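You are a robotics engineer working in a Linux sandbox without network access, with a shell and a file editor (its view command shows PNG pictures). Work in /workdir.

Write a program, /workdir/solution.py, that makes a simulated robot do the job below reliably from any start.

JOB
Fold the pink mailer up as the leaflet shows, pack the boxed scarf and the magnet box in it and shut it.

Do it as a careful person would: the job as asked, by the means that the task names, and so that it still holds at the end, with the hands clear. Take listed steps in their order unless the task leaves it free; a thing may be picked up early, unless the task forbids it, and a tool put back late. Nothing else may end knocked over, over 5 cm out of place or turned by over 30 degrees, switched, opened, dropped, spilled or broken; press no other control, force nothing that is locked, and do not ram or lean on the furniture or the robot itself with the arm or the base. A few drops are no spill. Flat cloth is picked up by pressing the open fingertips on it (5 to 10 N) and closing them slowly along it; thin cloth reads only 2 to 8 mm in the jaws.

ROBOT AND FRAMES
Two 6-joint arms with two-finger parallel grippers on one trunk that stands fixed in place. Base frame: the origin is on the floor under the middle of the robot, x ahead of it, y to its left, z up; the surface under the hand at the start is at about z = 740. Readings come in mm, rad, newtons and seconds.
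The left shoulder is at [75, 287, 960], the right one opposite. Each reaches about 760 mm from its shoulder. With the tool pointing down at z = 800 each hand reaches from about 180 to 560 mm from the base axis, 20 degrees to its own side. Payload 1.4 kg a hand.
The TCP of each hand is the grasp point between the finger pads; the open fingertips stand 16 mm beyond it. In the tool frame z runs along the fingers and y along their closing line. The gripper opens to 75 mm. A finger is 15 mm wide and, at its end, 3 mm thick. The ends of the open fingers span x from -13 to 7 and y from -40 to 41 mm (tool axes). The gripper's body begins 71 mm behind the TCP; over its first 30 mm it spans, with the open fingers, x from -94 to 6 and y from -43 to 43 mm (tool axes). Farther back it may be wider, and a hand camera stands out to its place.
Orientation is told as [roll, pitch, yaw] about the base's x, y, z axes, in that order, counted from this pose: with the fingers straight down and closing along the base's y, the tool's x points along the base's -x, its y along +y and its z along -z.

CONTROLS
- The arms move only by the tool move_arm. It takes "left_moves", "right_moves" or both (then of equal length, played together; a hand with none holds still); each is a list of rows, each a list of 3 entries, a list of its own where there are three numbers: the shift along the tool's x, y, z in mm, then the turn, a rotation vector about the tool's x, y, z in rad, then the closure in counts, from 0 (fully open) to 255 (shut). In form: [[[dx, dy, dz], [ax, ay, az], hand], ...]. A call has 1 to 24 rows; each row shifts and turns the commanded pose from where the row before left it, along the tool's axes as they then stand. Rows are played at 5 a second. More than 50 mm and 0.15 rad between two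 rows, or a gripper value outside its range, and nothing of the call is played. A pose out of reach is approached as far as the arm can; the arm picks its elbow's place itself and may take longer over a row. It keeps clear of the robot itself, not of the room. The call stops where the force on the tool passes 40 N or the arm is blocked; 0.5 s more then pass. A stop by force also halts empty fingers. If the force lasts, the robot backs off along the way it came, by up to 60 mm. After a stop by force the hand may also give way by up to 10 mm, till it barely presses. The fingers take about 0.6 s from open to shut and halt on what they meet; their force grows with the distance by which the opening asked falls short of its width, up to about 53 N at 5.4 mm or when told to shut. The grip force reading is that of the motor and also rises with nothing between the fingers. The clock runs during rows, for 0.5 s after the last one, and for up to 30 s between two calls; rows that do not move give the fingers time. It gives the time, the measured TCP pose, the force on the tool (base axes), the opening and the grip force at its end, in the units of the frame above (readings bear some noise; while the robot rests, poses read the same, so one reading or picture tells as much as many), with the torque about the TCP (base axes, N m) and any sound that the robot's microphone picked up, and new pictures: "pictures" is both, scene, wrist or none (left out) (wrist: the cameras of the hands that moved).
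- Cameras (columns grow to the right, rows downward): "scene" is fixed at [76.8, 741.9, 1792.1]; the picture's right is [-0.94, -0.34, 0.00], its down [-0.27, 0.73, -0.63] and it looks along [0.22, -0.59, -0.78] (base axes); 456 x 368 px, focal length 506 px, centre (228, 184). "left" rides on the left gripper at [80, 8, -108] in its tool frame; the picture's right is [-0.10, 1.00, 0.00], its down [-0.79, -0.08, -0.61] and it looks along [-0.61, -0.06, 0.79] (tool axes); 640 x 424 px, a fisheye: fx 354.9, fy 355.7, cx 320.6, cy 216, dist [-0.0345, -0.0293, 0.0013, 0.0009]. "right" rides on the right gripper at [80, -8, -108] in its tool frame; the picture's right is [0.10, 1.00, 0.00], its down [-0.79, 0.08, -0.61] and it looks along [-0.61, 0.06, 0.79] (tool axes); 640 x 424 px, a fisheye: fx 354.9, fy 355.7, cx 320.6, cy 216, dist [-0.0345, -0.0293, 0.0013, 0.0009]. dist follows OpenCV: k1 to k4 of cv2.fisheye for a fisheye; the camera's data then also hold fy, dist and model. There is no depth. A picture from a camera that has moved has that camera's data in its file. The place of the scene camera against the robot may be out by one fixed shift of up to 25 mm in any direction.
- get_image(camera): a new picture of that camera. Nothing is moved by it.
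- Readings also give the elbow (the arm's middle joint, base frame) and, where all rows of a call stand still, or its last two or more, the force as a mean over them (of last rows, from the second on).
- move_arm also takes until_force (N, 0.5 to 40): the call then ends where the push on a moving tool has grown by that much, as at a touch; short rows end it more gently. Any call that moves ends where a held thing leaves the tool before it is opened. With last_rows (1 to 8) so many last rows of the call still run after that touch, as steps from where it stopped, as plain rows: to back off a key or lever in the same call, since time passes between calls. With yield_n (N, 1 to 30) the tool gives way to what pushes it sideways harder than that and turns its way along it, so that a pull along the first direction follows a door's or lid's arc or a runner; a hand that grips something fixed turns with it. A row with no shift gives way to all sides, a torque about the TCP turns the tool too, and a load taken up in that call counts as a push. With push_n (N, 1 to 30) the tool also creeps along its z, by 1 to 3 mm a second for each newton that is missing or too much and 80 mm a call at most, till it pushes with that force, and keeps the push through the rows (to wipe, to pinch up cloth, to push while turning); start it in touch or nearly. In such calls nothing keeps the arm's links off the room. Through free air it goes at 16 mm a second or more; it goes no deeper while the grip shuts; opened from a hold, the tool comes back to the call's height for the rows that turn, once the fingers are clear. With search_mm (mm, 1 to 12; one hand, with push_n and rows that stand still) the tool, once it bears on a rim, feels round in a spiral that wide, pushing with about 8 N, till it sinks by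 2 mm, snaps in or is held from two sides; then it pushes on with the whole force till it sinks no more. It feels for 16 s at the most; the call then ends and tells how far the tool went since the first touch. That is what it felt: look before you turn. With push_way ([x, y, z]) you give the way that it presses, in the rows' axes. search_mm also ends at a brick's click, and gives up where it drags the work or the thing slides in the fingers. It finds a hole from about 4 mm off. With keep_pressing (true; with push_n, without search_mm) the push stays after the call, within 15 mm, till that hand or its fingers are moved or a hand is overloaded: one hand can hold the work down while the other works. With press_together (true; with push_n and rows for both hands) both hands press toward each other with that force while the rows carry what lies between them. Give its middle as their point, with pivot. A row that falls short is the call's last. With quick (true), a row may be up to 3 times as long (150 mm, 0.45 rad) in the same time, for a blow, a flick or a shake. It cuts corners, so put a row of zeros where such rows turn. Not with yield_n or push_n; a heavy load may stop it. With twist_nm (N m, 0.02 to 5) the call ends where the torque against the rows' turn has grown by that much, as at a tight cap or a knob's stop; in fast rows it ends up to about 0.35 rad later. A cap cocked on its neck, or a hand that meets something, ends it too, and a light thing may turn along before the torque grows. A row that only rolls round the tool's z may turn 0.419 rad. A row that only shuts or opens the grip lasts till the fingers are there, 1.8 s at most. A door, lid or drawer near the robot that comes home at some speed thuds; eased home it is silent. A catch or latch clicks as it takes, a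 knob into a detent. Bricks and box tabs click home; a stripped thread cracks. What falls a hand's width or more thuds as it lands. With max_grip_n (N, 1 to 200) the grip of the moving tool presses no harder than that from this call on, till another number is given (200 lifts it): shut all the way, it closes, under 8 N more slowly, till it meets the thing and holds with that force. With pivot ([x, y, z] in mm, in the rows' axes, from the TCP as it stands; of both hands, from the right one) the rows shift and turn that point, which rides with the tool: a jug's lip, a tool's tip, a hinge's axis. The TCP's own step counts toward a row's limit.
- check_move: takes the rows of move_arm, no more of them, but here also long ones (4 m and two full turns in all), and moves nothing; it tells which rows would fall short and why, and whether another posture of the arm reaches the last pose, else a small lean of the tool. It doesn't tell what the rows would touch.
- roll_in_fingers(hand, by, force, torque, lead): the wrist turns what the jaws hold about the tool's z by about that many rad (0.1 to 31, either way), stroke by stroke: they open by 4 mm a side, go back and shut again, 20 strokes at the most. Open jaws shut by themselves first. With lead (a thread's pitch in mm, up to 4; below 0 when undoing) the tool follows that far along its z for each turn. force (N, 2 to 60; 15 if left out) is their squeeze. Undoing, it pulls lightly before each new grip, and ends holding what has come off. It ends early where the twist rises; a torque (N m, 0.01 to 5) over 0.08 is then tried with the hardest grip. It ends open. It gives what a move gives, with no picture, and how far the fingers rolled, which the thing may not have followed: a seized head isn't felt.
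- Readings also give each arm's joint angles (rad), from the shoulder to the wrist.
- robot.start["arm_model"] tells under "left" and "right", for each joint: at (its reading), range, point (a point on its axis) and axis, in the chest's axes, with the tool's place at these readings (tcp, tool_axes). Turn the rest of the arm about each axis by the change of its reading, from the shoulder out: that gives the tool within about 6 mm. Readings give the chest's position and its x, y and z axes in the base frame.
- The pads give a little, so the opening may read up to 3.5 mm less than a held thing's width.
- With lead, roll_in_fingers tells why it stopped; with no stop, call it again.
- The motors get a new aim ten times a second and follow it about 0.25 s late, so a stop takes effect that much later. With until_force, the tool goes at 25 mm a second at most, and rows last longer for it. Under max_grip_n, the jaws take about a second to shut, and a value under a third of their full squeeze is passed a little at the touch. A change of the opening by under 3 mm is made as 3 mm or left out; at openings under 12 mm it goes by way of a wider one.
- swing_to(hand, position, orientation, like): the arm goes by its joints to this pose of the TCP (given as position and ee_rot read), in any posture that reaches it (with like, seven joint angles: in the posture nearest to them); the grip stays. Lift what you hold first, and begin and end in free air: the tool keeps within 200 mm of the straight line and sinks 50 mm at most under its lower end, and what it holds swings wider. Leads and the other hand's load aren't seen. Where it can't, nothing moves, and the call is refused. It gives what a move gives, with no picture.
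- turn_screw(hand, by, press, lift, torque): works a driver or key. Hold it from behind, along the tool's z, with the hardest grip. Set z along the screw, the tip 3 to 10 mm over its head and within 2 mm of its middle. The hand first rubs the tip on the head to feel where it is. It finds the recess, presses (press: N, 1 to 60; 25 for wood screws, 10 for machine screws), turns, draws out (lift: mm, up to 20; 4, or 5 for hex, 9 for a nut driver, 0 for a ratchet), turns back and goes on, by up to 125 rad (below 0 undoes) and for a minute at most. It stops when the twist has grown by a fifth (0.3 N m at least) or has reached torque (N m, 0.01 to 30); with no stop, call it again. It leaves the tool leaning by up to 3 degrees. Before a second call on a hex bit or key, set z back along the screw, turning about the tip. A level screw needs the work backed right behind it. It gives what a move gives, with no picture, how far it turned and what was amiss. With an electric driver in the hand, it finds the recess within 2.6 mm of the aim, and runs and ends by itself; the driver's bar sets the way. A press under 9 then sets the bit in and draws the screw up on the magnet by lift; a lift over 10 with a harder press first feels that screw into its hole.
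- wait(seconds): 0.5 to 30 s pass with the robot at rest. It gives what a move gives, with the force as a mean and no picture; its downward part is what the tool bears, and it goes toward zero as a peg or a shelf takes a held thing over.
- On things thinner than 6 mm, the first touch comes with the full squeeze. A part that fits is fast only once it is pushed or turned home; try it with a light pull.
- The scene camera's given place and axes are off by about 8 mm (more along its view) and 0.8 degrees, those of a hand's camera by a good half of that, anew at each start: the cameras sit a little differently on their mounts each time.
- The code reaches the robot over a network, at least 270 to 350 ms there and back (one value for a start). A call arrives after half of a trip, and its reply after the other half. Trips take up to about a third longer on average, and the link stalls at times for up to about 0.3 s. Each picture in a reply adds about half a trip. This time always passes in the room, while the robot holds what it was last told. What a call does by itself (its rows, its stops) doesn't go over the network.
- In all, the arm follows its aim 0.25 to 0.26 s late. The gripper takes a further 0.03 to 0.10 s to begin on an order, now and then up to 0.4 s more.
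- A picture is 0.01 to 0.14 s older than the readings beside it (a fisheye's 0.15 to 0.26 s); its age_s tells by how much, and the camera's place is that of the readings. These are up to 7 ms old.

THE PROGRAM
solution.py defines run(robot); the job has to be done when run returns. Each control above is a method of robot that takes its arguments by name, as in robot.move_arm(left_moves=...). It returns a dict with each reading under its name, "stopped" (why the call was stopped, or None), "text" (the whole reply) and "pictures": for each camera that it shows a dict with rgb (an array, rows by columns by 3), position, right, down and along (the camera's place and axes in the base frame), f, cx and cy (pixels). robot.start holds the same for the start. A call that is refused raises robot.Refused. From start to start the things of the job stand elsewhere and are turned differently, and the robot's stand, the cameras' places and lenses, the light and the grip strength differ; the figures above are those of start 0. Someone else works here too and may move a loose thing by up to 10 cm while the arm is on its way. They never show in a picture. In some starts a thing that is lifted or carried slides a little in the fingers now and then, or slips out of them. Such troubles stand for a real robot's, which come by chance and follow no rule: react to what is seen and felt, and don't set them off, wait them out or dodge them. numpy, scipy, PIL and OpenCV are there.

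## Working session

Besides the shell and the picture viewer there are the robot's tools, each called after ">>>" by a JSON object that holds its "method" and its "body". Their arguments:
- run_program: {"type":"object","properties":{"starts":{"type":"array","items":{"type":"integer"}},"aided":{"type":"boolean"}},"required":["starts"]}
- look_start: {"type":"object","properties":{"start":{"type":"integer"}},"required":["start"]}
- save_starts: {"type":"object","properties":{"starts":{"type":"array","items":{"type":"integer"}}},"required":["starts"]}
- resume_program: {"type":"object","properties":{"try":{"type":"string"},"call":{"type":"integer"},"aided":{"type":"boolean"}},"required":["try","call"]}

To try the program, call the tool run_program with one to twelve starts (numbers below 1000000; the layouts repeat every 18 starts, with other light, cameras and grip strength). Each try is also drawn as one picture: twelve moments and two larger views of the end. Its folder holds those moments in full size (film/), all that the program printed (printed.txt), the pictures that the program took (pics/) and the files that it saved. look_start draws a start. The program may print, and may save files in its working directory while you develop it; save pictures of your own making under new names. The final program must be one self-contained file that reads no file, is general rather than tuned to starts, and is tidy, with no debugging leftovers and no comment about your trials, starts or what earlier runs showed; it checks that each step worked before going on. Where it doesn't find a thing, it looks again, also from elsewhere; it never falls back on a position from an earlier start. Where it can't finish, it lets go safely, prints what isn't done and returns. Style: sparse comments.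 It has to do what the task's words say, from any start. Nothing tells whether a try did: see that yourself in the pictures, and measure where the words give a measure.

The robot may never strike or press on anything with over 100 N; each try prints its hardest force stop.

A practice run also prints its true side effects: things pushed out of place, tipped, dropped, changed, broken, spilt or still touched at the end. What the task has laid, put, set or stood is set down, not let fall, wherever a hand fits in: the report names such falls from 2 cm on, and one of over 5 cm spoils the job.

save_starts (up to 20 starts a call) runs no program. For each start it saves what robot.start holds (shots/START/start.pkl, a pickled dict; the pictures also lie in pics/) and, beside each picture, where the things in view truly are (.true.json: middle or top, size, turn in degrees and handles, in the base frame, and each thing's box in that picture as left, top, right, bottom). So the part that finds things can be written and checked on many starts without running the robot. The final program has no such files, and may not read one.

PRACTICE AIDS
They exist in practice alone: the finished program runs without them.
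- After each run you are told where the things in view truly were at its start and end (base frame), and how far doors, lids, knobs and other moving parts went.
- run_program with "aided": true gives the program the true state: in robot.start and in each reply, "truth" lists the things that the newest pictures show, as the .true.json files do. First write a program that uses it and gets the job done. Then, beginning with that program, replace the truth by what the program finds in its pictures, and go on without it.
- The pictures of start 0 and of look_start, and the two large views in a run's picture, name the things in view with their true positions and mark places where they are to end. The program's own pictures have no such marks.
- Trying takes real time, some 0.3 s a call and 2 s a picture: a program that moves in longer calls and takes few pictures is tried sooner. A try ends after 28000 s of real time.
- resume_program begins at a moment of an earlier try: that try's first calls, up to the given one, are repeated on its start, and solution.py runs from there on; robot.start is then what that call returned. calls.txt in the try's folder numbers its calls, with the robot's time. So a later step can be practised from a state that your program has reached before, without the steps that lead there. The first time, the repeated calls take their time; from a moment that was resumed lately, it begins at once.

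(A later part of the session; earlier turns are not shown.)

>>> {"method": "run_program", "body": {"starts": [32,24,36,37,39,45,46,49,47,48,52,41], "aided": true}}

```text
start 32: the program ran to its end; ended at 974 s after 504 calls; force stops 1, the hardest at 40 N; side effects: none; picture: runs/044_start32/film.png
truly, at the start (base frame, mm): pink mailer middle [481.0, -30.0, 741.0], turned -90.0 degrees; boxed scarf middle [527.0, 293.0, 749.0], turned -91.0 degrees; pink mailer inside top [485.0, -30.0, 743.0], turned -90.0 degrees; magnet box middle [529.0, -356.0, 748.0], turned -80.0 degrees; pink mailer right inner wall middle [481.0, -216.0, 741.0], turned to 0.0 degrees (shut 90.0, open 0.0)
truly, at the end (base frame, mm): pink mailer middle [389.0, -33.0, 741.0], turned -90.0 degrees; boxed scarf middle [527.0, 293.0, 749.0], turned -91.0 degrees; pink mailer inside top [393.0, -33.0, 743.0], turned -90.0 degrees; magnet box middle [529.0, -356.0, 748.0], turned -80.0 degrees; pink mailer left wall top middle [389.0, 52.0, 802.0], turned to 92.8 degrees (shut 90.0, open 0.0); pink mailer right wall top middle [389.0, -118.0, 803.0], turned to 86.5 degrees (shut 90.0, open 0.0); pink mailer right lid wing middle [460.0, -132.0, 853.0], turned to 1.1 degrees (shut 90.0, open 0.0); pink mailer right front ear middle [358.0, -118.0, 771.0], turned to 89.5 degrees (shut 90.0, open 0.0); pink mailer left outer wall middle [389.0, 56.0, 772.0], turned to 89.6 degrees (shut 90.0, open 0.0); pink mailer right outer wall middle [389.0, -121.0, 772.0], turned to 89.5 degrees (shut 90.0, open 0.0); pink mailer left lid wing middle [467.0, 65.0, 850.0], turned to -17.7 degrees (shut 90.0, open 0.0); pink mailer left inner wall middle [389.0, 49.0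, 772.0], turned to 86.5 degrees (shut 90.0, open 0.0); pink mailer right inner wall middle [389.0, -114.0, 773.0], turned to 92.8 degrees (shut 90.0, open 0.0); pink mailer right back ear middle [419.0, -118.0, 771.0], turned to 89.5 degrees (shut 90.0, open 0.0); pink mailer front wall middle [334.0, -33.0, 772.0], turned to 89.8 degrees (shut 90.0, open 0.0); pink mailer lid middle [460.0, -33.0, 852.0], turned to -18.1 degrees (shut 90.0, open 0.0)
truly, parts that move: pink mailer right inner wall turns from 90 (shut) to 0 (open) degrees: 0 at the start, -1.6 to 106.5 on the way, 92.8 at the end; pink mailer right outer wall turns from 90 (shut) to 0 (open) degrees: -0 at the start, -0.7 to 90.4 on the way, 89.5 at the end; pink mailer left outer wall turns from 90 (shut) to 0 (open) degrees: -0 at the start, -0.2 to 90.4 on the way, 89.6 at the end; pink mailer right wall top turns from 90 (shut) to 0 (open) degrees: 0 at the start, 0 to 98.9 on the way, 86.5 at the end; pink mailer left wall top turns from 90 (shut) to 0 (open) degrees: 0 at the start, -0.1 to 94 on the way, 92.8 at the end; pink mailer right front ear turns from 90 (shut) to 0 (open) degrees: -0 at the start, -42.4 to 162.2 on the way, 89.5 at the end; pink mailer left front ear turns from 90 (shut) to 0 (open) degrees: -0 at the start, -33.4 to 160.7 on the way, 89.5 at the end; pink mailer left inner wall turns from 90 (shut) to 0 (open) degrees: 0 at the start, -0.8 to 110.5 on the way, 86.5 at the end

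start 24: the program ran to its end; ended at 1164 s after 606 calls; force stops 0; side effects: none; picture: runs/044_start24/film.png
truly, at the start (base frame, mm): pink mailer middle [381.0, 19.0, 741.0], turned -90.0 degrees; boxed scarf middle [438.0, 378.0, 749.0], turned -111.0 degrees; pink mailer inside top [385.0, 19.0, 743.0], turned -90.0 degrees; magnet box middle [432.0, -300.0, 748.0], turned -95.0 degrees; pink mailer right front ear middle [298.0, -89.0, 741.0], turned to -0.0 degrees (shut 90.0, open 0.0); pink mailer front wall middle [297.0, 20.0, 741.0], turned to 0.0 degrees (shut 90.0, open 0.0); pink mailer right outer wall middle [381.0, -100.0, 741.0], turned to -0.0 degrees (shut 90.0, open 0.0); pink mailer right wall top middle [380.0, -134.0, 741.0], turned to 0.0 degrees (shut 90.0, open 0.0); pink mailer right inner wall middle [380.0, -167.0, 741.0], turned to 0.0 degrees (shut 90.0, open 0.0); pink mailer right back ear middle [464.0, -90.0, 741.0], turned to 0.0 degrees (shut 90.0, open 0.0); pink mailer left front ear middle [299.0, 129.0, 741.0], turned to -0.0 degrees (shut 90.0, open 0.0); pink mailer back wall middle [466.0, 19.0, 741.0], turned to -0.0 degrees (shut 90.0, open 0.0); pink mailer left outer wall middle [382.0, 138.0, 741.0], turned to -0.0 degrees (shut 90.0, open 0.0); pink mailer left wall top middle [382.0, 172.0, 741.0], turned to 0.0 degrees (shut 90.0, open 0.0); pink mailer left back ear middle [465.0, 127.0, 741.0], turned to 0.0 degrees (shut 90.0, open 0.0); pink mailer right lid wing middle [549.0, -81.0, 741.0], turned to 0.0 degrees (shut 90.0, open 0.0)
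truly, at the end (base frame, mm): pink mailer right wall top middle [402.0, -70.0, 802.0], turned to 93.4 degrees (shut 90.0, open 0.0); pink mailer left wall top middle [398.0, 100.0, 803.0], turned to 84.9 degrees (shut 90.0, open 0.0); pink mailer right outer wall middle [402.0, -74.0, 772.0], turned to 89.6 degrees (shut 90.0, open 0.0); pink mailer right inner wall middle [402.0, -67.0, 772.0], turned to 85.9 degrees (shut 90.0, open 0.0); pink mailer right lid wing middle [403.0, -61.0, 778.0], turned to 92.7 degrees (shut 90.0, open 0.0); pink mailer left outer wall middle [398.0, 103.0, 772.0], turned to 89.6 degrees (shut 90.0, open 0.0); pink mailer left inner wall middle [398.0, 96.0, 773.0], turned to 94.4 degrees (shut 90.0, open 0.0); pink mailer left lid wing middle [399.0, 90.0, 778.0], turned to 95.3 degrees (shut 90.0, open 0.0); pink mailer lid middle [400.0, 15.0, 801.0], turned to 90.9 degrees (shut 90.0, open 0.0); pink mailer tuck flap middle [349.0, 13.0, 772.0], turned to 88.7 degrees (shut 90.0, open 0.0); pink mailer front wall middle [346.0, 13.0, 772.0], turned to 89.3 degrees (shut 90.0, open 0.0); pink mailer back wall middle [453.0, 16.0, 772.0], turned to 91.0 degrees (shut 90.0, open 0.0)
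truly, parts that move: pink mailer right front ear turns from 90 (shut) to 0 (open) degrees: -0 at the start, -33.2 to 159.4 on the way, 90 at the end; pink mailer front wall turns from 90 (shut) to 0 (open) degrees: 0 at the start, 0 to 150.6 on the way, 89.3 at the end; pink mailer right outer wall turns from 90 (shut) to 0 (open) degrees: -0 at the start, -0 to 90.4 on the way, 89.6 at the end; pink mailer right wall top turns from 90 (shut) to 0 (open) degrees: 0 at the start, -0.1 to 99.1 on the way, 93.4 at the end; pink mailer right inner wall turns from 90 (shut) to 0 (open) degrees: 0 at the start, -0.8 to 105.8 on the way, 85.9 at the end; pink mailer right back ear turns from 90 (shut) to 0 (open) degrees: 0 at the start, -28 to 155.4 on the way, 89.5 at the end; pink mailer left front ear turns from 90 (shut) to 0 (open) degrees: -0 at the start, -43.4 to 159.5 on the way, 89.5 at the end; pink mailer back wall turns from 90 (shut) to 0 (open) degrees: -0 at the start, -0 to 148.8 on the way, 91 at the end

start 36: the program ran to its end; ended at 1320 s after 622 calls; force stops 6, the hardest at 50 N; side effects: none; picture: runs/044_start36/film.png
truly, at the start (base frame, mm): pink mailer middle [331.0, -80.0, 741.0], turned -90.0 degrees; boxed scarf middle [385.0, 270.0, 749.0], turned -118.0 degrees; pink mailer inside top [335.0, -80.0, 743.0], turned -90.0 degrees; magnet box middle [381.0, -399.0, 748.0], turned -89.0 degrees; pink mailer left front ear middle [248.0, 29.0, 741.0], turned to -0.0 degrees (shut 90.0, open 0.0); pink mailer right wall top middle [331.0, -233.0, 741.0], turned to 0.0 degrees (shut 90.0, open 0.0); pink mailer right inner wall middle [331.0, -266.0, 741.0], turned to 0.0 degrees (shut 90.0, open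 0.0); pink mailer right outer wall middle [331.0, -199.0, 741.0], turned to -0.0 degrees (shut 90.0, open 0.0); pink mailer left outer wall middle [331.0, 39.0, 741.0], turned to -0.0 degrees (shut 90.0, open 0.0); pink mailer left wall top middle [331.0, 73.0, 741.0], turned to 0.0 degrees (shut 90.0, open 0.0); pink mailer right front ear middle [248.0, -189.0, 741.0], turned to -0.0 degrees (shut 90.0, open 0.0); pink mailer left inner wall middle [331.0, 106.0, 741.0], turned to 0.0 degrees (shut 90.0, open 0.0); pink mailer right back ear middle [414.0, -189.0, 741.0], turned to 0.0 degrees (shut 90.0, open 0.0); pink mailer front wall middle [247.0, -80.0, 741.0], turned to 0.0 degrees (shut 90.0, open 0.0); pink mailer left back ear middle [414.0, 29.0, 741.0], turned to 0.0 degrees (shut 90.0, open 0.0); pink mailer back wall middle [416.0, -80.0, 741.0], turned to -0.0 degrees (shut 90.0, open 0.0)
truly, at the end (base frame, mm): pink mailer middle [469.0, -9.0, 741.0], turned -48.0 degrees; boxed scarf middle [385.0, 270.0, 749.0], turned -118.0 degrees; pink mailer inside top [472.0, -6.0, 743.0], turned -48.0 degrees; pink mailer right wall top middle [548.0, -96.0, 798.0], turned to 33.1 degrees (shut 90.0, open 0.0); pink mailer right inner wall middle [529.0, -75.0, 813.0], turned to 63.7 degrees (shut 90.0, open 0.0); pink mailer right front ear middle [493.0, -96.0, 776.0], turned to 99.9 degrees (shut 90.0, open 0.0); pink mailer right outer wall middle [538.0, -85.0, 768.0], turned to 60.9 degrees (shut 90.0, open 0.0); pink mailer left inner wall middle [344.0, 129.0, 742.0], turned to -0.0 degrees (shut 90.0, open 0.0); pink mailer right back ear middle [558.0, -42.0, 778.0], turned to 91.0 degrees (shut 90.0, open 0.0); pink mailer right lid wing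 middle [606.0, -18.0, 847.0], turned to 9.2 degrees (shut 90.0, open 0.0); pink mailer left wall top middle [366.0, 105.0, 742.0], turned to -0.1 degrees (shut 90.0, open 0.0); pink mailer left front ear middle [377.0, 31.0, 776.0], turned to 76.0 degrees (shut 90.0, open 0.0); pink mailer left lid wing middle [475.0, 131.0, 846.0], turned to 1.2 degrees (shut 90.0, open 0.0); pink mailer left outer wall middle [389.0, 79.0, 742.0], turned to 0.1 degrees (shut 90.0, open 0.0); mailer leaflet middle [740.0, -119.0, 873.0], turned -99.0 degrees; pink mailer left back ear middle [444.0, 84.0, 778.0], turned to 89.7 degrees (shut 90.0, open 0.0)
truly, parts that move: pink mailer left front ear turns from 90 (shut) to 0 (open) degrees: -0 at the start, -31.8 to 158.1 on the way, 76 at the end; pink mailer right wall top turns from 90 (shut) to 0 (open) degrees: 0 at the start, 0 to 71.5 on the way, 33.1 at the end; pink mailer right inner wall turns from 90 (shut) to 0 (open) degrees: 0 at the start, -0.7 to 118.3 on the way, 63.7 at the end; pink mailer right outer wall turns from 90 (shut) to 0 (open) degrees: -0 at the start, -0 to 106.8 on the way, 60.9 at the end; pink mailer left outer wall turns from 90 (shut) to 0 (open) degrees: -0 at the start, -0.1 to 2.5 on the way, 0.1 at the end; pink mailer left wall top turns from 90 (shut) to 0 (open) degrees: 0 at the start, -0.1 to 0 on the way, -0.1 at the end; pink mailer right front ear turns from 90 (shut) to 0 (open) degrees: -0 at the start, -39.3 to 169.6 on the way, 99.9 at the end; pink mailer left inner wall turns from 90 (shut) to 0 (open) degrees: 0 at the start, 0 to 0 on the way, -0 at the end

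start 37: the program ran to its end; ended at 1269 s after 644 calls; force stops 2, the hardest at 40 N; side effects: none; picture: runs/044_start37/film.png
truly, at the start (base frame, mm): pink mailer middle [431.0, 20.0, 741.0], turned -90.0 degrees; boxed scarf middle [508.0, 365.0, 749.0], turned -76.0 degrees; pink mailer inside top [435.0, 20.0, 743.0], turned -90.0 degrees; magnet box middle [501.0, -305.0, 748.0], turned -91.0 degrees; pink mailer left front ear middle [348.0, 129.0, 741.0], turned to -0.0 degrees (shut 90.0, open 0.0); pink mailer right front ear middle [348.0, -89.0, 741.0], turned to -0.0 degrees (shut 90.0, open 0.0); pink mailer front wall middle [347.0, 20.0, 741.0], turned to 0.0 degrees (shut 90.0, open 0.0); pink mailer left outer wall middle [431.0, 139.0, 741.0], turned to -0.0 degrees (shut 90.0, open 0.0); pink mailer left wall top middle [431.0, 173.0, 741.0], turned to 0.0 degrees (shut 90.0, open 0.0); pink mailer left inner wall middle [431.0, 206.0, 741.0], turned to 0.0 degrees (shut 90.0, open 0.0); pink mailer right outer wall middle [431.0, -99.0, 741.0], turned to -0.0 degrees (shut 90.0, open 0.0); pink mailer right wall top middle [431.0, -133.0, 741.0], turned to 0.0 degrees (shut 90.0, open 0.0); pink mailer right inner wall middle [431.0, -166.0, 741.0], turned to 0.0 degrees (shut 90.0, open 0.0); pink mailer left back ear middle [514.0, 129.0, 741.0], turned to 0.0 degrees (shut 90.0, open 0.0); pink mailer back wall middle [516.0, 20.0, 741.0], turned to -0.0 degrees (shut 90.0, open 0.0); pink mailer right back ear middle [514.0, -88.0, 741.0], turned to 0.0 degrees (shut 90.0, open 0.0)
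truly, at the end (base frame, mm): pink mailer right wall top middle [396.0, -86.0, 802.0], turned to 92.9 degrees (shut 90.0, open 0.0); pink mailer left wall top middle [394.0, 84.0, 803.0], turned to 83.5 degrees (shut 90.0, open 0.0); pink mailer right outer wall middle [396.0, -90.0, 772.0], turned to 89.6 degrees (shut 90.0, open 0.0); pink mailer right inner wall middle [396.0, -82.0, 772.0], turned to 86.4 degrees (shut 90.0, open 0.0); pink mailer right lid wing middle [397.0, -76.0, 778.0], turned to 93.9 degrees (shut 90.0, open 0.0); pink mailer left outer wall middle [394.0, 88.0, 772.0], turned to 89.6 degrees (shut 90.0, open 0.0); pink mailer left inner wall middle [394.0, 80.0, 773.0], turned to 95.8 degrees (shut 90.0, open 0.0); pink mailer left lid wing middle [395.0, 74.0, 778.0], turned to 96.1 degrees (shut 90.0, open 0.0); pink mailer lid middle [396.0, -1.0, 800.0], turned to 91.5 degrees (shut 90.0, open 0.0); pink mailer front wall middle [341.0, -2.0, 772.0], turned to 89.4 degrees (shut 90.0, open 0.0); pink mailer tuck flap middle [344.0, -2.0, 771.0], turned to 88.1 degrees (shut 90.0, open 0.0)
truly, parts that move: pink mailer left front ear turns from 90 (shut) to 0 (open) degrees: -0 at the start, -44 to 167.8 on the way, 89.5 at the end; pink mailer right front ear turns from 90 (shut) to 0 (open) degrees: -0 at the start, -34.7 to 159.1 on the way, 89.5 at the end; pink mailer front wall turns from 90 (shut) to 0 (open) degrees: 0 at the start, 0 to 150.8 on the way, 89.4 at the end; pink mailer left outer wall turns from 90 (shut) to 0 (open) degrees: -0 at the start, -0 to 90.4 on the way, 89.6 at the end; pink mailer left wall top turns from 90 (shut) to 0 (open) degrees: 0 at the start, 0 to 98.4 on the way, 83.5 at the end; pink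 mailer left inner wall turns from 90 (shut) to 0 (open) degrees: 0 at the start, -1.6 to 110 on the way, 95.8 at the end; pink mailer right outer wall turns from 90 (shut) to 0 (open) degrees: -0 at the start, -0 to 90.5 on the way, 89.6 at the end; pink mailer right wall top turns from 90 (shut) to 0 (open) degrees: 0 at the start, -0.1 to 94 on the way, 92.9 at the end

start 39: the program ran to its end; ended at 70 s after 44 calls; force stops 0; side effects: none; picture: runs/044_start39/film.png
truly, at the start (base frame, mm): pink mailer middle [431.0, 20.0, 741.0], turned -90.0 degrees; boxed scarf middle [455.0, 356.0, 749.0], turned -77.0 degrees; pink mailer inside top [435.0, 20.0, 743.0], turned -90.0 degrees; magnet box middle [462.0, -308.0, 748.0], turned -95.0 degrees; pink mailer left front ear middle [348.0, 129.0, 741.0], turned to -0.0 degrees (shut 90.0, open 0.0); pink mailer right front ear middle [348.0, -89.0, 741.0], turned to -0.0 degrees (shut 90.0, open 0.0); pink mailer left outer wall middle [431.0, 139.0, 741.0], turned to -0.0 degrees (shut 90.0, open 0.0); pink mailer left wall top middle [431.0, 173.0, 741.0], turned to 0.0 degrees (shut 90.0, open 0.0); pink mailer front wall middle [347.0, 20.0, 741.0], turned to 0.0 degrees (shut 90.0, open 0.0); pink mailer left inner wall middle [431.0, 206.0, 741.0], turned to 0.0 degrees (shut 90.0, open 0.0); pink mailer right outer wall middle [431.0, -99.0, 741.0], turned to -0.0 degrees (shut 90.0, open 0.0); pink mailer right wall top middle [431.0, -133.0, 741.0], turned to 0.0 degrees (shut 90.0, open 0.0); pink mailer right inner wall middle [431.0, -166.0, 741.0], turned to 0.0 degrees (shut 90.0, open 0.0); pink mailer left back ear middle [514.0, 129.0, 741.0], turned to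 0.0 degrees (shut 90.0, open 0.0); pink mailer back wall middle [516.0, 20.0, 741.0], turned to -0.0 degrees (shut 90.0, open 0.0); pink mailer right back ear middle [514.0, -89.0, 741.0], turned to 0.0 degrees (shut 90.0, open 0.0)
truly, at the end (base frame, mm): pink mailer middle [431.0, 20.0, 741.0], turned -90.0 degrees; boxed scarf middle [455.0, 356.0, 749.0], turned -77.0 degrees; pink mailer inside top [435.0, 20.0, 743.0], turned -90.0 degrees; magnet box middle [462.0, -308.0, 748.0], turned -95.0 degrees; pink mailer right front ear middle [348.0, -89.0, 741.0], turned to -0.0 degrees (shut 90.0, open 0.0); pink mailer front wall middle [347.0, 20.0, 741.0], turned to 0.0 degrees (shut 90.0, open 0.0); pink mailer left front ear middle [348.0, 129.0, 741.0], turned to -0.0 degrees (shut 90.0, open 0.0)
truly, parts that move: pink mailer left front ear turns from 90 (shut) to 0 (open) degrees: -0 at the start, -0 to -0 on the way, -0 at the end; pink mailer right front ear turns from 90 (shut) to 0 (open) degrees: -0 at the start, -0 to -0 on the way, -0 at the end; pink mailer left outer wall turns from 90 (shut) to 0 (open) degrees: -0 at the start, -0 to -0 on the way, -0 at the end; pink mailer left wall top turns from 90 (shut) to 0 (open) degrees: 0 at the start, 0 to 0 on the way, 0 at the end; pink mailer front wall turns from 90 (shut) to 0 (open) degrees: 0 at the start, 0 to 0 on the way, 0 at the end; pink mailer left inner wall turns from 90 (shut) to 0 (open) degrees: 0 at the start, 0 to 0 on the way, 0 at the end; pink mailer right outer wall turns from 90 (shut) to 0 (open) degrees: -0 at the start, -0 to -0 on the way, -0 at the end; pink mailer right wall top turns from 90 (shut) to 0 (open) degrees: 0 at the start, 0 to 0 on the way,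 0 at the end

start 45: the program ran to its end; ended at 1187 s after 628 calls; force stops 0; side effects: none; picture: runs/044_start45/film.png
truly, at the start (base frame, mm): pink mailer middle [381.0, 70.0, 741.0], turned -90.0 degrees; boxed scarf middle [460.0, 415.0, 749.0], turned -60.0 degrees; pink mailer inside top [385.0, 70.0, 743.0], turned -90.0 degrees; magnet box middle [408.0, -241.0, 748.0], turned -82.0 degrees; pink mailer left front ear middle [298.0, 179.0, 741.0], turned to -0.0 degrees (shut 90.0, open 0.0); pink mailer right front ear middle [298.0, -39.0, 741.0], turned to -0.0 degrees (shut 90.0, open 0.0); pink mailer left outer wall middle [381.0, 189.0, 741.0], turned to -0.0 degrees (shut 90.0, open 0.0); pink mailer front wall middle [297.0, 70.0, 741.0], turned to 0.0 degrees (shut 90.0, open 0.0); pink mailer left wall top middle [381.0, 223.0, 741.0], turned to 0.0 degrees (shut 90.0, open 0.0); pink mailer right outer wall middle [381.0, -49.0, 741.0], turned to -0.0 degrees (shut 90.0, open 0.0); pink mailer left inner wall middle [381.0, 256.0, 741.0], turned to 0.0 degrees (shut 90.0, open 0.0); pink mailer right wall top middle [381.0, -83.0, 741.0], turned to 0.0 degrees (shut 90.0, open 0.0); pink mailer right inner wall middle [381.0, -116.0, 741.0], turned to 0.0 degrees (shut 90.0, open 0.0); pink mailer left back ear middle [464.0, 179.0, 741.0], turned to 0.0 degrees (shut 90.0, open 0.0); pink mailer right back ear middle [464.0, -39.0, 741.0], turned to 0.0 degrees (shut 90.0, open 0.0); pink mailer back wall middle [466.0, 70.0, 741.0], turned to -0.0 degrees (shut 90.0, open 0.0)
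truly, at the end (base frame, mm): pink mailer right wall top middle [405.0, -75.0, 802.0], turned to 93.0 degrees (shut 90.0, open 0.0); pink mailer left wall top middle [404.0, 96.0, 803.0], turned to 84.5 degrees (shut 90.0, open 0.0); pink mailer right outer wall middle [405.0, -78.0, 772.0], turned to 89.6 degrees (shut 90.0, open 0.0); pink mailer left outer wall middle [404.0, 99.0, 772.0], turned to 89.6 degrees (shut 90.0, open 0.0); pink mailer right inner wall middle [405.0, -71.0, 772.0], turned to 86.3 degrees (shut 90.0, open 0.0); pink mailer left inner wall middle [404.0, 92.0, 773.0], turned to 94.8 degrees (shut 90.0, open 0.0); pink mailer left lid wing middle [405.0, 87.0, 778.0], turned to 92.2 degrees (shut 90.0, open 0.0); pink mailer lid middle [405.0, 10.0, 800.0], turned to 91.4 degrees (shut 90.0, open 0.0); pink mailer front wall middle [350.0, 10.0, 772.0], turned to 89.3 degrees (shut 90.0, open 0.0); pink mailer tuck flap middle [353.0, 10.0, 771.0], turned to 88.2 degrees (shut 90.0, open 0.0); pink mailer back wall middle [458.0, 11.0, 772.0], turned to 91.1 degrees (shut 90.0, open 0.0)
truly, parts that move: pink mailer left front ear turns from 90 (shut) to 0 (open) degrees: -0 at the start, -44.9 to 154.4 on the way, 89.5 at the end; pink mailer right front ear turns from 90 (shut) to 0 (open) degrees: -0 at the start, -34.3 to 158.7 on the way, 90.1 at the end; pink mailer left outer wall turns from 90 (shut) to 0 (open) degrees: -0 at the start, -0 to 90.4 on the way, 89.6 at the end; pink mailer front wall turns from 90 (shut) to 0 (open) degrees: 0 at the start, 0 to 151.1 on the way, 89.3 at the end; pink mailer left wall top turns from 90 (shut) to 0 (open) degrees: 0 at the start, -1.2 to 98.1 on the way, 84.5 at the end; pink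 mailer right outer wall turns from 90 (shut) to 0 (open) degrees: -0 at the start, -0 to 90.4 on the way, 89.6 at the end; pink mailer left inner wall turns from 90 (shut) to 0 (open) degrees: 0 at the start, -1.6 to 105.5 on the way, 94.8 at the end; pink mailer right wall top turns from 90 (shut) to 0 (open) degrees: 0 at the start, 0 to 98.6 on the way, 93 at the end

start 46: the program ran to its end; ended at 1241 s after 648 calls; force stops 0; side effects: none; picture: runs/044_start46/film.png
truly, at the start (base frame, mm): pink mailer middle [431.0, -130.0, 741.0], turned -90.0 degrees; boxed scarf middle [496.0, 217.0, 749.0], turned -116.0 degrees; pink mailer inside top [435.0, -130.0, 743.0], turned -90.0 degrees; magnet box middle [499.0, -457.0, 748.0], turned -87.0 degrees; pink mailer right inner wall middle [431.0, -316.0, 741.0], turned to 0.0 degrees (shut 90.0, open 0.0); pink mailer right front ear middle [348.0, -239.0, 741.0], turned to -0.0 degrees (shut 90.0, open 0.0); pink mailer right wall top middle [431.0, -283.0, 741.0], turned to 0.0 degrees (shut 90.0, open 0.0); pink mailer right outer wall middle [431.0, -249.0, 741.0], turned to -0.0 degrees (shut 90.0, open 0.0)
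truly, at the end (base frame, mm): pink mailer middle [394.0, -1.0, 741.0], turned -91.0 degrees; boxed scarf middle [398.0, 1.0, 752.0], turned -92.0 degrees; pink mailer inside top [398.0, -1.0, 743.0], turned -91.0 degrees; magnet box middle [396.0, 0.0, 769.0], turned -91.0 degrees; pink mailer left wall top middle [396.0, 84.0, 802.0], turned to 91.8 degrees (shut 90.0, open 0.0); pink mailer right wall top middle [392.0, -86.0, 803.0], turned to 87.3 degrees (shut 90.0, open 0.0); pink mailer left lid wing middle [433.0, 73.0, 857.0], turned to 95.7 degrees (shut 90.0, open 0.0); pink mailer right lid wing middle [429.0, -77.0, 857.0], turned to 94.3 degrees (shut 90.0, open 0.0); pink mailer left outer wall middle [396.0, 88.0, 772.0], turned to 89.5 degrees (shut 90.0, open 0.0); pink mailer right outer wall middle [392.0, -89.0, 772.0], turned to 89.5 degrees (shut 90.0, open 0.0); pink mailer left inner wall middle [396.0, 80.0, 772.0], turned to 87.6 degrees (shut 90.0, open 0.0); pink mailer right inner wall middle [392.0, -82.0, 773.0], turned to 92.0 degrees (shut 90.0, open 0.0); pink mailer tuck flap middle [434.0, -2.0, 921.0], turned to 63.8 degrees (shut 90.0, open 0.0); pink mailer front wall middle [340.0, 0.0, 772.0], turned to 89.7 degrees (shut 90.0, open 0.0); pink mailer lid middle [453.0, -2.0, 855.0], turned to -4.9 degrees (shut 90.0, open 0.0); pink mailer back wall middle [448.0, -2.0, 772.0], turned to 89.8 degrees (shut 90.0, open 0.0)
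truly, parts that move: pink mailer right inner wall turns from 90 (shut) to 0 (open) degrees: 0 at the start, -1.6 to 110.3 on the way, 92 at the end; pink mailer right front ear turns from 90 (shut) to 0 (open) degrees: -0 at the start, -42.7 to 164.2 on the way, 89.5 at the end; pink mailer right wall top turns from 90 (shut) to 0 (open) degrees: 0 at the start, -0.5 to 98.9 on the way, 87.3 at the end; pink mailer right outer wall turns from 90 (shut) to 0 (open) degrees: -0 at the start, -0 to 90.4 on the way, 89.5 at the end; pink mailer left outer wall turns from 90 (shut) to 0 (open) degrees: -0 at the start, -0.1 to 90.4 on the way, 89.5 at the end; pink mailer left wall top turns from 90 (shut) to 0 (open) degrees: 0 at the start, -0.1 to 98.8 on the way, 91.8 at the end; pink mailer left front ear turns from 90 (shut) to 0 (open) degrees: -0 at the start, -33.8 to 154.1 on the way, 89.5 at the end; pink mailer left inner wall turns from 90 (shut) to 0 (open) degrees: 0 at the start, -1 to 111.2 on the way, 87.6 at the end

start 49: the program ran to its end; ended at 1255 s after 654 calls; force stops 0; side effects: none; picture: runs/044_start49/film.png
truly, at the start (base frame, mm): pink mailer middle [481.0, 20.0, 741.0], turned -90.0 degrees; boxed scarf middle [505.0, 341.0, 749.0], turned -107.0 degrees; pink mailer inside top [485.0, 20.0, 743.0], turned -90.0 degrees; magnet box middle [543.0, -303.0, 748.0], turned -86.0 degrees; pink mailer left inner wall middle [481.0, 206.0, 741.0], turned to 0.0 degrees (shut 90.0, open 0.0); pink mailer left front ear middle [398.0, 129.0, 741.0], turned to -0.0 degrees (shut 90.0, open 0.0); pink mailer right inner wall middle [481.0, -166.0, 741.0], turned to 0.0 degrees (shut 90.0, open 0.0); pink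 mailer left wall top middle [481.0, 173.0, 741.0], turned to 0.0 degrees (shut 90.0, open 0.0)
truly, at the end (base frame, mm): pink mailer left wall top middle [411.0, 101.0, 803.0], turned to 83.9 degrees (shut 90.0, open 0.0); pink mailer right wall top middle [425.0, -69.0, 802.0], turned to 93.1 degrees (shut 90.0, open 0.0); pink mailer left outer wall middle [411.0, 104.0, 772.0], turned to 89.6 degrees (shut 90.0, open 0.0); pink mailer left inner wall middle [412.0, 97.0, 773.0], turned to 95.4 degrees (shut 90.0, open 0.0); pink mailer left lid wing middle [413.0, 91.0, 778.0], turned to 94.0 degrees (shut 90.0, open 0.0); pink mailer right outer wall middle [425.0, -72.0, 772.0], turned to 89.6 degrees (shut 90.0, open 0.0); pink mailer right inner wall middle [425.0, -65.0, 772.0], turned to 86.2 degrees (shut 90.0, open 0.0); pink mailer right lid wing middle [425.0, -58.0, 778.0], turned to 96.2 degrees (shut 90.0, open 0.0); pink mailer lid middle [419.0, 16.0, 801.0], turned to 91.1 degrees (shut 90.0, open 0.0); pink mailer front wall middle [364.0, 12.0, 772.0], turned to 89.4 degrees (shut 90.0, open 0.0); pink mailer tuck flap middle [367.0, 12.0, 772.0], turned to 88.5 degrees (shut 90.0, open 0.0); pink mailer back wall middle [471.0, 20.0, 772.0], turned to 91.0 degrees (shut 90.0, open 0.0)
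truly, parts that move: pink mailer left inner wall turns from 90 (shut) to 0 (open) degrees: 0 at the start, -0.5 to 111 on the way, 95.4 at the end; pink mailer left front ear turns from 90 (shut) to 0 (open) degrees: -0 at the start, -36.8 to 154.8 on the way, 89.5 at the end; pink mailer right inner wall turns from 90 (shut) to 0 (open) degrees: 0 at the start, -0.7 to 111.3 on the way, 86.2 at the end; pink mailer left wall top turns from 90 (shut) to 0 (open) degrees: 0 at the start, -0.1 to 99.1 on the way, 83.9 at the end; pink mailer left outer wall turns from 90 (shut) to 0 (open) degrees: -0 at the start, -0.1 to 90.4 on the way, 89.6 at the end; pink mailer right outer wall turns from 90 (shut) to 0 (open) degrees: -0 at the start, -0 to 90.4 on the way, 89.6 at the end; pink mailer right wall top turns from 90 (shut) to 0 (open) degrees: 0 at the start, 0 to 98.9 on the way, 93.1 at the end; pink mailer right front ear turns from 90 (shut) to 0 (open) degrees: -0 at the start, -43.3 to 161.7 on the way, 89.5 at the end

start 47: the program ran to its end; ended at 1267 s after 631 calls; force stops 0; side effects: none; picture: runs/044_start47/film.png
truly, at the start (base frame, mm): pink mailer middle [381.0, -80.0, 741.0], turned -90.0 degrees; boxed scarf middle [449.0, 257.0, 749.0], turned -114.0 degrees; pink mailer inside top [385.0, -80.0, 743.0], turned -90.0 degrees; magnet box middle [415.0, -402.0, 748.0], turned -79.0 degrees; pink mailer left front ear middle [298.0, 29.0, 741.0], turned to -0.0 degrees (shut 90.0, open 0.0); pink mailer right front ear middle [298.0, -189.0, 741.0], turned to -0.0 degrees (shut 90.0, open 0.0); pink mailer right wall top middle [381.0, -233.0, 741.0], turned to 0.0 degrees (shut 90.0, open 0.0); pink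 mailer right inner wall middle [381.0, -266.0, 741.0], turned to 0.0 degrees (shut 90.0, open 0.0); pink mailer right outer wall middle [381.0, -199.0, 741.0], turned to -0.0 degrees (shut 90.0, open 0.0); pink mailer front wall middle [297.0, -80.0, 741.0], turned to 0.0 degrees (shut 90.0, open 0.0); pink mailer left outer wall middle [381.0, 39.0, 741.0], turned to -0.0 degrees (shut 90.0, open 0.0); pink mailer left wall top middle [381.0, 73.0, 741.0], turned to 0.0 degrees (shut 90.0, open 0.0); pink mailer left inner wall middle [381.0, 106.0, 741.0], turned to 0.0 degrees (shut 90.0, open 0.0); pink mailer right back ear middle [464.0, -189.0, 741.0], turned to 0.0 degrees (shut 90.0, open 0.0); pink mailer left back ear middle [464.0, 29.0, 741.0], turned to 0.0 degrees (shut 90.0, open 0.0); pink mailer back wall middle [466.0, -80.0, 741.0], turned to -0.0 degrees (shut 90.0, open 0.0)
truly, at the end (base frame, mm): pink mailer middle [391.0, -24.0, 741.0], turned -104.0 degrees; boxed scarf middle [388.0, -29.0, 752.0], turned -103.0 degrees; magnet box middle [396.0, -26.0, 769.0], turned -104.0 degrees; pink mailer right wall top middle [371.0, -107.0, 803.0], turned to 82.2 degrees (shut 90.0, open 0.0); pink mailer right outer wall middle [370.0, -110.0, 772.0], turned to 89.6 degrees (shut 90.0, open 0.0); pink mailer left wall top middle [411.0, 59.0, 802.0], turned to 92.9 degrees (shut 90.0, open 0.0); pink mailer right inner wall middle [372.0, -103.0, 773.0], turned to 97.0 degrees (shut 90.0, open 0.0); pink mailer right lid wing middle [374.0, -97.0, 778.0], turned to 94.9 degrees (shut 90.0, open 0.0); pink mailer left outer wall middle [412.0, 62.0, 772.0], turned to 89.6 degrees (shut 90.0, open 0.0); pink mailer left inner wall middle [410.0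, 55.0, 772.0], turned to 86.4 degrees (shut 90.0, open 0.0); pink mailer left lid wing middle [410.0, 49.0, 778.0], turned to 94.2 degrees (shut 90.0, open 0.0); pink mailer lid middle [391.0, -24.0, 801.0], turned to 90.9 degrees (shut 90.0, open 0.0); pink mailer front wall middle [338.0, -11.0, 772.0], turned to 89.2 degrees (shut 90.0, open 0.0); pink mailer tuck flap middle [341.0, -12.0, 772.0], turned to 88.7 degrees (shut 90.0, open 0.0); pink mailer back wall middle [443.0, -37.0, 772.0], turned to 91.2 degrees (shut 90.0, open 0.0)
truly, parts that move: pink mailer left front ear turns from 90 (shut) to 0 (open) degrees: -0 at the start, -30.8 to 161.2 on the way, 89.5 at the end; pink mailer right front ear turns from 90 (shut) to 0 (open) degrees: -0 at the start, -40.5 to 150.8 on the way, 89.5 at the end; pink mailer right wall top turns from 90 (shut) to 0 (open) degrees: 0 at the start, -1.2 to 98.1 on the way, 82.2 at the end; pink mailer right inner wall turns from 90 (shut) to 0 (open) degrees: 0 at the start, -1.6 to 110.2 on the way, 97 at the end; pink mailer right outer wall turns from 90 (shut) to 0 (open) degrees: -0 at the start, -0 to 90.4 on the way, 89.6 at the end; pink mailer front wall turns from 90 (shut) to 0 (open) degrees: 0 at the start, 0 to 149.9 on the way, 89.2 at the end; pink mailer left outer wall turns from 90 (shut) to 0 (open) degrees: -0 at the start, -0.8 to 90.5 on the way, 89.6 at the end; pink mailer left wall top turns from 90 (shut) to 0 (open) degrees: 0 at the start, -0.1 to 98.9 on the way, 92.9 at the end

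start 48: the program ran to its end; ended at 1222 s after 633 calls; force stops 3, the hardest at 40 N; side effects: none; picture: runs/044_start48/film.png
truly, at the start (base frame, mm): pink mailer middle [481.0, -30.0, 741.0], turned -90.0 degrees; boxed scarf middle [518.0, 343.0, 749.0], turned -65.0 degrees; pink mailer inside top [485.0, -30.0, 743.0], turned -90.0 degrees; magnet box middle [527.0, -358.0, 748.0], turned -98.0 degrees; pink mailer left front ear middle [398.0, 79.0, 741.0], turned to -0.0 degrees (shut 90.0, open 0.0); pink mailer left wall top middle [481.0, 123.0, 741.0], turned to 0.0 degrees (shut 90.0, open 0.0); pink mailer left inner wall middle [481.0, 156.0, 741.0], turned to 0.0 degrees (shut 90.0, open 0.0); pink mailer left outer wall middle [481.0, 89.0, 741.0], turned to -0.0 degrees (shut 90.0, open 0.0); pink mailer front wall middle [397.0, -30.0, 741.0], turned to 0.0 degrees (shut 90.0, open 0.0); pink mailer left back ear middle [564.0, 79.0, 741.0], turned to 0.0 degrees (shut 90.0, open 0.0); pink mailer right front ear middle [398.0, -139.0, 741.0], turned to -0.0 degrees (shut 90.0, open 0.0); pink mailer back wall middle [566.0, -30.0, 741.0], turned to -0.0 degrees (shut 90.0, open 0.0); pink mailer right outer wall middle [481.0, -149.0, 741.0], turned to -0.0 degrees (shut 90.0, open 0.0); pink mailer left lid wing middle [649.0, 69.0, 741.0], turned to 0.0 degrees (shut 90.0, open 0.0); pink mailer right wall top middle [481.0, -183.0, 741.0], turned to 0.0 degrees (shut 90.0, open 0.0); pink mailer right inner wall middle [481.0, -216.0, 741.0], turned to 0.0 degrees (shut 90.0, open 0.0)
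truly, at the end (base frame, mm): boxed scarf middle [402.0, -19.0, 752.0], turned -92.0 degrees; pink mailer inside top [408.0, -17.0, 743.0], turned -91.0 degrees; magnet box middle [418.0, -23.0, 769.0], turned -91.0 degrees; pink mailer right wall top middle [403.0, -103.0, 803.0], turned to 89.8 degrees (shut 90.0, open 0.0); pink mailer left wall top middle [405.0, 68.0, 802.0], turned to 92.6 degrees (shut 90.0, open 0.0); pink mailer right outer wall middle [403.0, -106.0, 772.0], turned to 89.5 degrees (shut 90.0, open 0.0); pink mailer right inner wall middle [403.0, -99.0, 773.0], turned to 89.5 degrees (shut 90.0, open 0.0); pink mailer left outer wall middle [405.0, 71.0, 772.0], turned to 89.6 degrees (shut 90.0, open 0.0); pink mailer right lid wing middle [404.0, -93.0, 778.0], turned to 93.2 degrees (shut 90.0, open 0.0); pink mailer left inner wall middle [405.0, 64.0, 772.0], turned to 86.8 degrees (shut 90.0, open 0.0); pink mailer left lid wing middle [406.0, 60.0, 778.0], turned to 89.0 degrees (shut 90.0, open 0.0); pink mailer lid middle [404.0, -17.0, 800.0], turned to 91.3 degrees (shut 90.0, open 0.0); pink mailer front wall middle [350.0, -17.0, 772.0], turned to 89.4 degrees (shut 90.0, open 0.0); pink mailer tuck flap middle [353.0, -17.0, 771.0], turned to 88.3 degrees (shut 90.0, open 0.0); pink mailer back wall middle [457.0, -18.0, 772.0], turned to 91.0 degrees (shut 90.0, open 0.0)
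truly, parts that move: pink mailer left front ear turns from 90 (shut) to 0 (open) degrees: -0 at the start, -29.7 to 168.9 on the way, 89.6 at the end; pink mailer left wall top turns from 90 (shut) to 0 (open) degrees: 0 at the start, -0.1 to 98.6 on the way, 92.6 at the end; pink mailer left inner wall turns from 90 (shut) to 0 (open) degrees: 0 at the start, -0.7 to 111 on the way, 86.8 at the end; pink mailer left outer wall turns from 90 (shut) to 0 (open) degrees: -0 at the start, -0.1 to 90.5 on the way, 89.6 at the end; pink mailer front wall turns from 90 (shut) to 0 (open) degrees: 0 at the start, 0 to 150.2 on the way, 89.4 at the end; pink mailer left back ear turns from 90 (shut) to 0 (open) degrees: 0 at the start, -26.2 to 157.9 on the way, 89.5 at the end; pink mailer right front ear turns from 90 (shut) to 0 (open) degrees: -0 at the start, -41.3 to 160.8 on the way, 89.5 at the end; pink mailer back wall turns from 90 (shut) to 0 (open) degrees: -0 at the start, -0 to 148.3 on the way, 91 at the end

start 52: the program ran to its end; ended at 1181 s after 597 calls; force stops 1, the hardest at 40 N; side effects: none; picture: runs/044_start52/film.png
truly, at the start (base frame, mm): pink mailer middle [481.0, -80.0, 741.0], turned -90.0 degrees; boxed scarf middle [524.0, 275.0, 749.0], turned -91.0 degrees; pink mailer inside top [485.0, -80.0, 743.0], turned -90.0 degrees; magnet box middle [534.0, -398.0, 748.0], turned -88.0 degrees; pink mailer right front ear middle [398.0, -189.0, 741.0], turned to -0.0 degrees (shut 90.0, open 0.0); pink mailer front wall middle [397.0, -80.0, 741.0], turned to 0.0 degrees (shut 90.0, open 0.0); pink mailer right outer wall middle [481.0, -199.0, 741.0], turned to -0.0 degrees (shut 90.0, open 0.0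); pink mailer right wall top middle [481.0, -233.0, 741.0], turned to 0.0 degrees (shut 90.0, open 0.0); pink mailer right inner wall middle [481.0, -266.0, 741.0], turned to 0.0 degrees (shut 90.0, open 0.0); pink mailer left front ear middle [398.0, 29.0, 741.0], turned to -0.0 degrees (shut 90.0, open 0.0); pink mailer right back ear middle [564.0, -188.0, 741.0], turned to 0.0 degrees (shut 90.0, open 0.0); pink mailer left outer wall middle [481.0, 39.0, 741.0], turned to -0.0 degrees (shut 90.0, open 0.0); pink mailer back wall middle [566.0, -80.0, 741.0], turned to -0.0 degrees (shut 90.0, open 0.0); pink mailer left wall top middle [481.0, 73.0, 741.0], turned to 0.0 degrees (shut 90.0, open 0.0); pink mailer left inner wall middle [481.0, 106.0, 741.0], turned to 0.0 degrees (shut 90.0, open 0.0); pink mailer left back ear middle [564.0, 29.0, 741.0], turned to 0.0 degrees (shut 90.0, open 0.0)
truly, at the end (base frame, mm): pink mailer middle [405.0, 5.0, 741.0], turned -91.0 degrees; boxed scarf middle [407.0, 8.0, 752.0], turned -90.0 degrees; pink mailer inside top [409.0, 5.0, 743.0], turned -91.0 degrees; magnet box middle [408.0, 7.0, 769.0], turned -92.0 degrees; pink mailer left wall top middle [406.0, 91.0, 802.0], turned to 93.6 degrees (shut 90.0, open 0.0); pink mailer right wall top middle [404.0, -80.0, 803.0], turned to 82.8 degrees (shut 90.0, open 0.0); pink mailer left outer wall middle [406.0, 94.0, 772.0], turned to 89.6 degrees (shut 90.0, open 0.0); pink mailer right outer wall middle [404.0, -83.0, 772.0], turned to 89.6 degrees (shut 90.0, open 0.0); pink mailer left inner wall middle [406.0, 87.0, 772.0], turned to 85.8 degrees (shut 90.0, open 0.0); pink mailer left lid wing middle [407.0, 80.0, 778.0], turned to 96.5 degrees (shut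 90.0, open 0.0); pink mailer right inner wall middle [404.0, -76.0, 773.0], turned to 96.4 degrees (shut 90.0, open 0.0); pink mailer lid middle [405.0, 5.0, 800.0], turned to 91.5 degrees (shut 90.0, open 0.0); pink mailer front wall middle [350.0, 6.0, 772.0], turned to 89.4 degrees (shut 90.0, open 0.0); pink mailer tuck flap middle [353.0, 6.0, 771.0], turned to 88.1 degrees (shut 90.0, open 0.0); pink mailer back wall middle [458.0, 5.0, 772.0], turned to 91.0 degrees (shut 90.0, open 0.0)
truly, parts that move: pink mailer right front ear turns from 90 (shut) to 0 (open) degrees: -0 at the start, -38.5 to 164.8 on the way, 89.7 at the end; pink mailer front wall turns from 90 (shut) to 0 (open) degrees: 0 at the start, 0 to 149.4 on the way, 89.4 at the end; pink mailer right outer wall turns from 90 (shut) to 0 (open) degrees: -0 at the start, -0 to 90.4 on the way, 89.6 at the end; pink mailer right wall top turns from 90 (shut) to 0 (open) degrees: 0 at the start, -0.1 to 98.5 on the way, 82.8 at the end; pink mailer right inner wall turns from 90 (shut) to 0 (open) degrees: 0 at the start, -1 to 110.5 on the way, 96.4 at the end; pink mailer left front ear turns from 90 (shut) to 0 (open) degrees: -0 at the start, -31.1 to 159.7 on the way, 89.5 at the end; pink mailer right back ear turns from 90 (shut) to 0 (open) degrees: 0 at the start, -20.9 to 158.1 on the way, 89.5 at the end; pink mailer left outer wall turns from 90 (shut) to 0 (open) degrees: -0 at the start, -0.1 to 90.5 on the way, 89.6 at the end

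start 41: the program ran to its end; ended at 1284 s after 604 calls; force stops 8, the hardest at 60 N; side effects: none; picture: runs/044_start41/film.png
truly, at the start (base frame, mm): pink mailer middle [431.0, -30.0, 741.0], turned -90.0 degrees; boxed scarf middle [502.0, 302.0, 749.0], turned -113.0 degrees; pink mailer inside top [435.0, -30.0, 743.0], turned -90.0 degrees; magnet box middle [461.0, -352.0, 748.0], turned -89.0 degrees; pink mailer right front ear middle [348.0, -139.0, 741.0], turned to -0.0 degrees (shut 90.0, open 0.0); pink mailer front wall middle [347.0, -30.0, 741.0], turned to 0.0 degrees (shut 90.0, open 0.0); pink mailer right outer wall middle [431.0, -149.0, 741.0], turned to -0.0 degrees (shut 90.0, open 0.0); pink mailer right wall top middle [431.0, -183.0, 741.0], turned to 0.0 degrees (shut 90.0, open 0.0); pink mailer right inner wall middle [431.0, -216.0, 741.0], turned to 0.0 degrees (shut 90.0, open 0.0); pink mailer right back ear middle [514.0, -138.0, 741.0], turned to 0.0 degrees (shut 90.0, open 0.0); pink mailer left front ear middle [348.0, 79.0, 741.0], turned to -0.0 degrees (shut 90.0, open 0.0); pink mailer back wall middle [516.0, -30.0, 741.0], turned to -0.0 degrees (shut 90.0, open 0.0); pink mailer left outer wall middle [431.0, 89.0, 741.0], turned to -0.0 degrees (shut 90.0, open 0.0); pink mailer left wall top middle [431.0, 123.0, 741.0], turned to 0.0 degrees (shut 90.0, open 0.0); pink mailer right lid wing middle [599.0, -129.0, 741.0], turned to 0.0 degrees (shut 90.0, open 0.0); pink mailer left back ear middle [514.0, 79.0, 741.0], turned to 0.0 degrees (shut 90.0, open 0.0)
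truly, at the end (base frame, mm): pink mailer middle [482.0, 28.0, 741.0], turned -54.0 degrees; boxed scarf middle [502.0, 302.0, 749.0], turned -113.0 degrees; pink mailer right wall top middle [544.0, -57.0, 803.0], turned to 31.5 degrees (shut 90.0, open 0.0); pink mailer right inner wall middle [526.0, -32.0, 811.0], turned to 66.2 degrees (shut 90.0, open 0.0); pink mailer left inner wall middle [373.0, 179.0, 742.0], turned to -0.0 degrees (shut 90.0, open 0.0); pink mailer right front ear middle [479.0, -76.0, 778.0], turned to 96.1 degrees (shut 90.0, open 0.0); pink mailer right outer wall middle [539.0, -50.0, 771.0], turned to 73.3 degrees (shut 90.0, open 0.0); pink mailer left wall top middle [393.0, 152.0, 742.0], turned to -0.0 degrees (shut 90.0, open 0.0); pink mailer left front ear middle [378.0, 63.0, 777.0], turned to 79.9 degrees (shut 90.0, open 0.0); pink mailer left outer wall middle [413.0, 125.0, 742.0], turned to 0.0 degrees (shut 90.0, open 0.0); pink mailer right back ear middle [582.0, -9.0, 779.0], turned to 81.6 degrees (shut 90.0, open 0.0); pink mailer left back ear middle [480.0, 132.0, 779.0], turned to 88.2 degrees (shut 90.0, open 0.0); pink mailer left lid wing middle [533.0, 187.0, 823.0], turned to 1.3 degrees (shut 90.0, open 0.0); pink mailer right lid wing middle [649.0, 26.0, 823.0], turned to 1.2 degrees (shut 90.0, open 0.0); pink mailer front wall middle [419.0, -18.0, 759.0], turned to 35.0 degrees (shut 90.0, open 0.0); pink mailer back wall middle [544.0, 73.0, 763.0], turned to 44.1 degrees (shut 90.0, open 0.0)
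truly, parts that move: pink mailer right front ear turns from 90 (shut) to 0 (open) degrees: -0 at the start, -47.2 to 161.9 on the way, 96.1 at the end; pink mailer front wall turns from 90 (shut) to 0 (open) degrees: 0 at the start, 0 to 151.7 on the way, 35 at the end; pink mailer right outer wall turns from 90 (shut) to 0 (open) degrees: -0 at the start, -0 to 124.5 on the way, 73.3 at the end; pink mailer right wall top turns from 90 (shut) to 0 (open) degrees: 0 at the start, 0 to 62.7 on the way, 31.5 at the end; pink mailer right inner wall turns from 90 (shut) to 0 (open) degrees: 0 at the start, -1.5 to 121.7 on the way, 66.2 at the end; pink mailer right back ear turns from 90 (shut) to 0 (open) degrees: 0 at the start, -14.2 to 158.6 on the way, 81.6 at the end; pink mailer left front ear turns from 90 (shut) to 0 (open) degrees: -0 at the start, -36.2 to 164.1 on the way, 79.9 at the end; pink mailer back wall turns from 90 (shut) to 0 (open) degrees: -0 at the start, -0 to 148.6 on the way, 44.1 at the end
```

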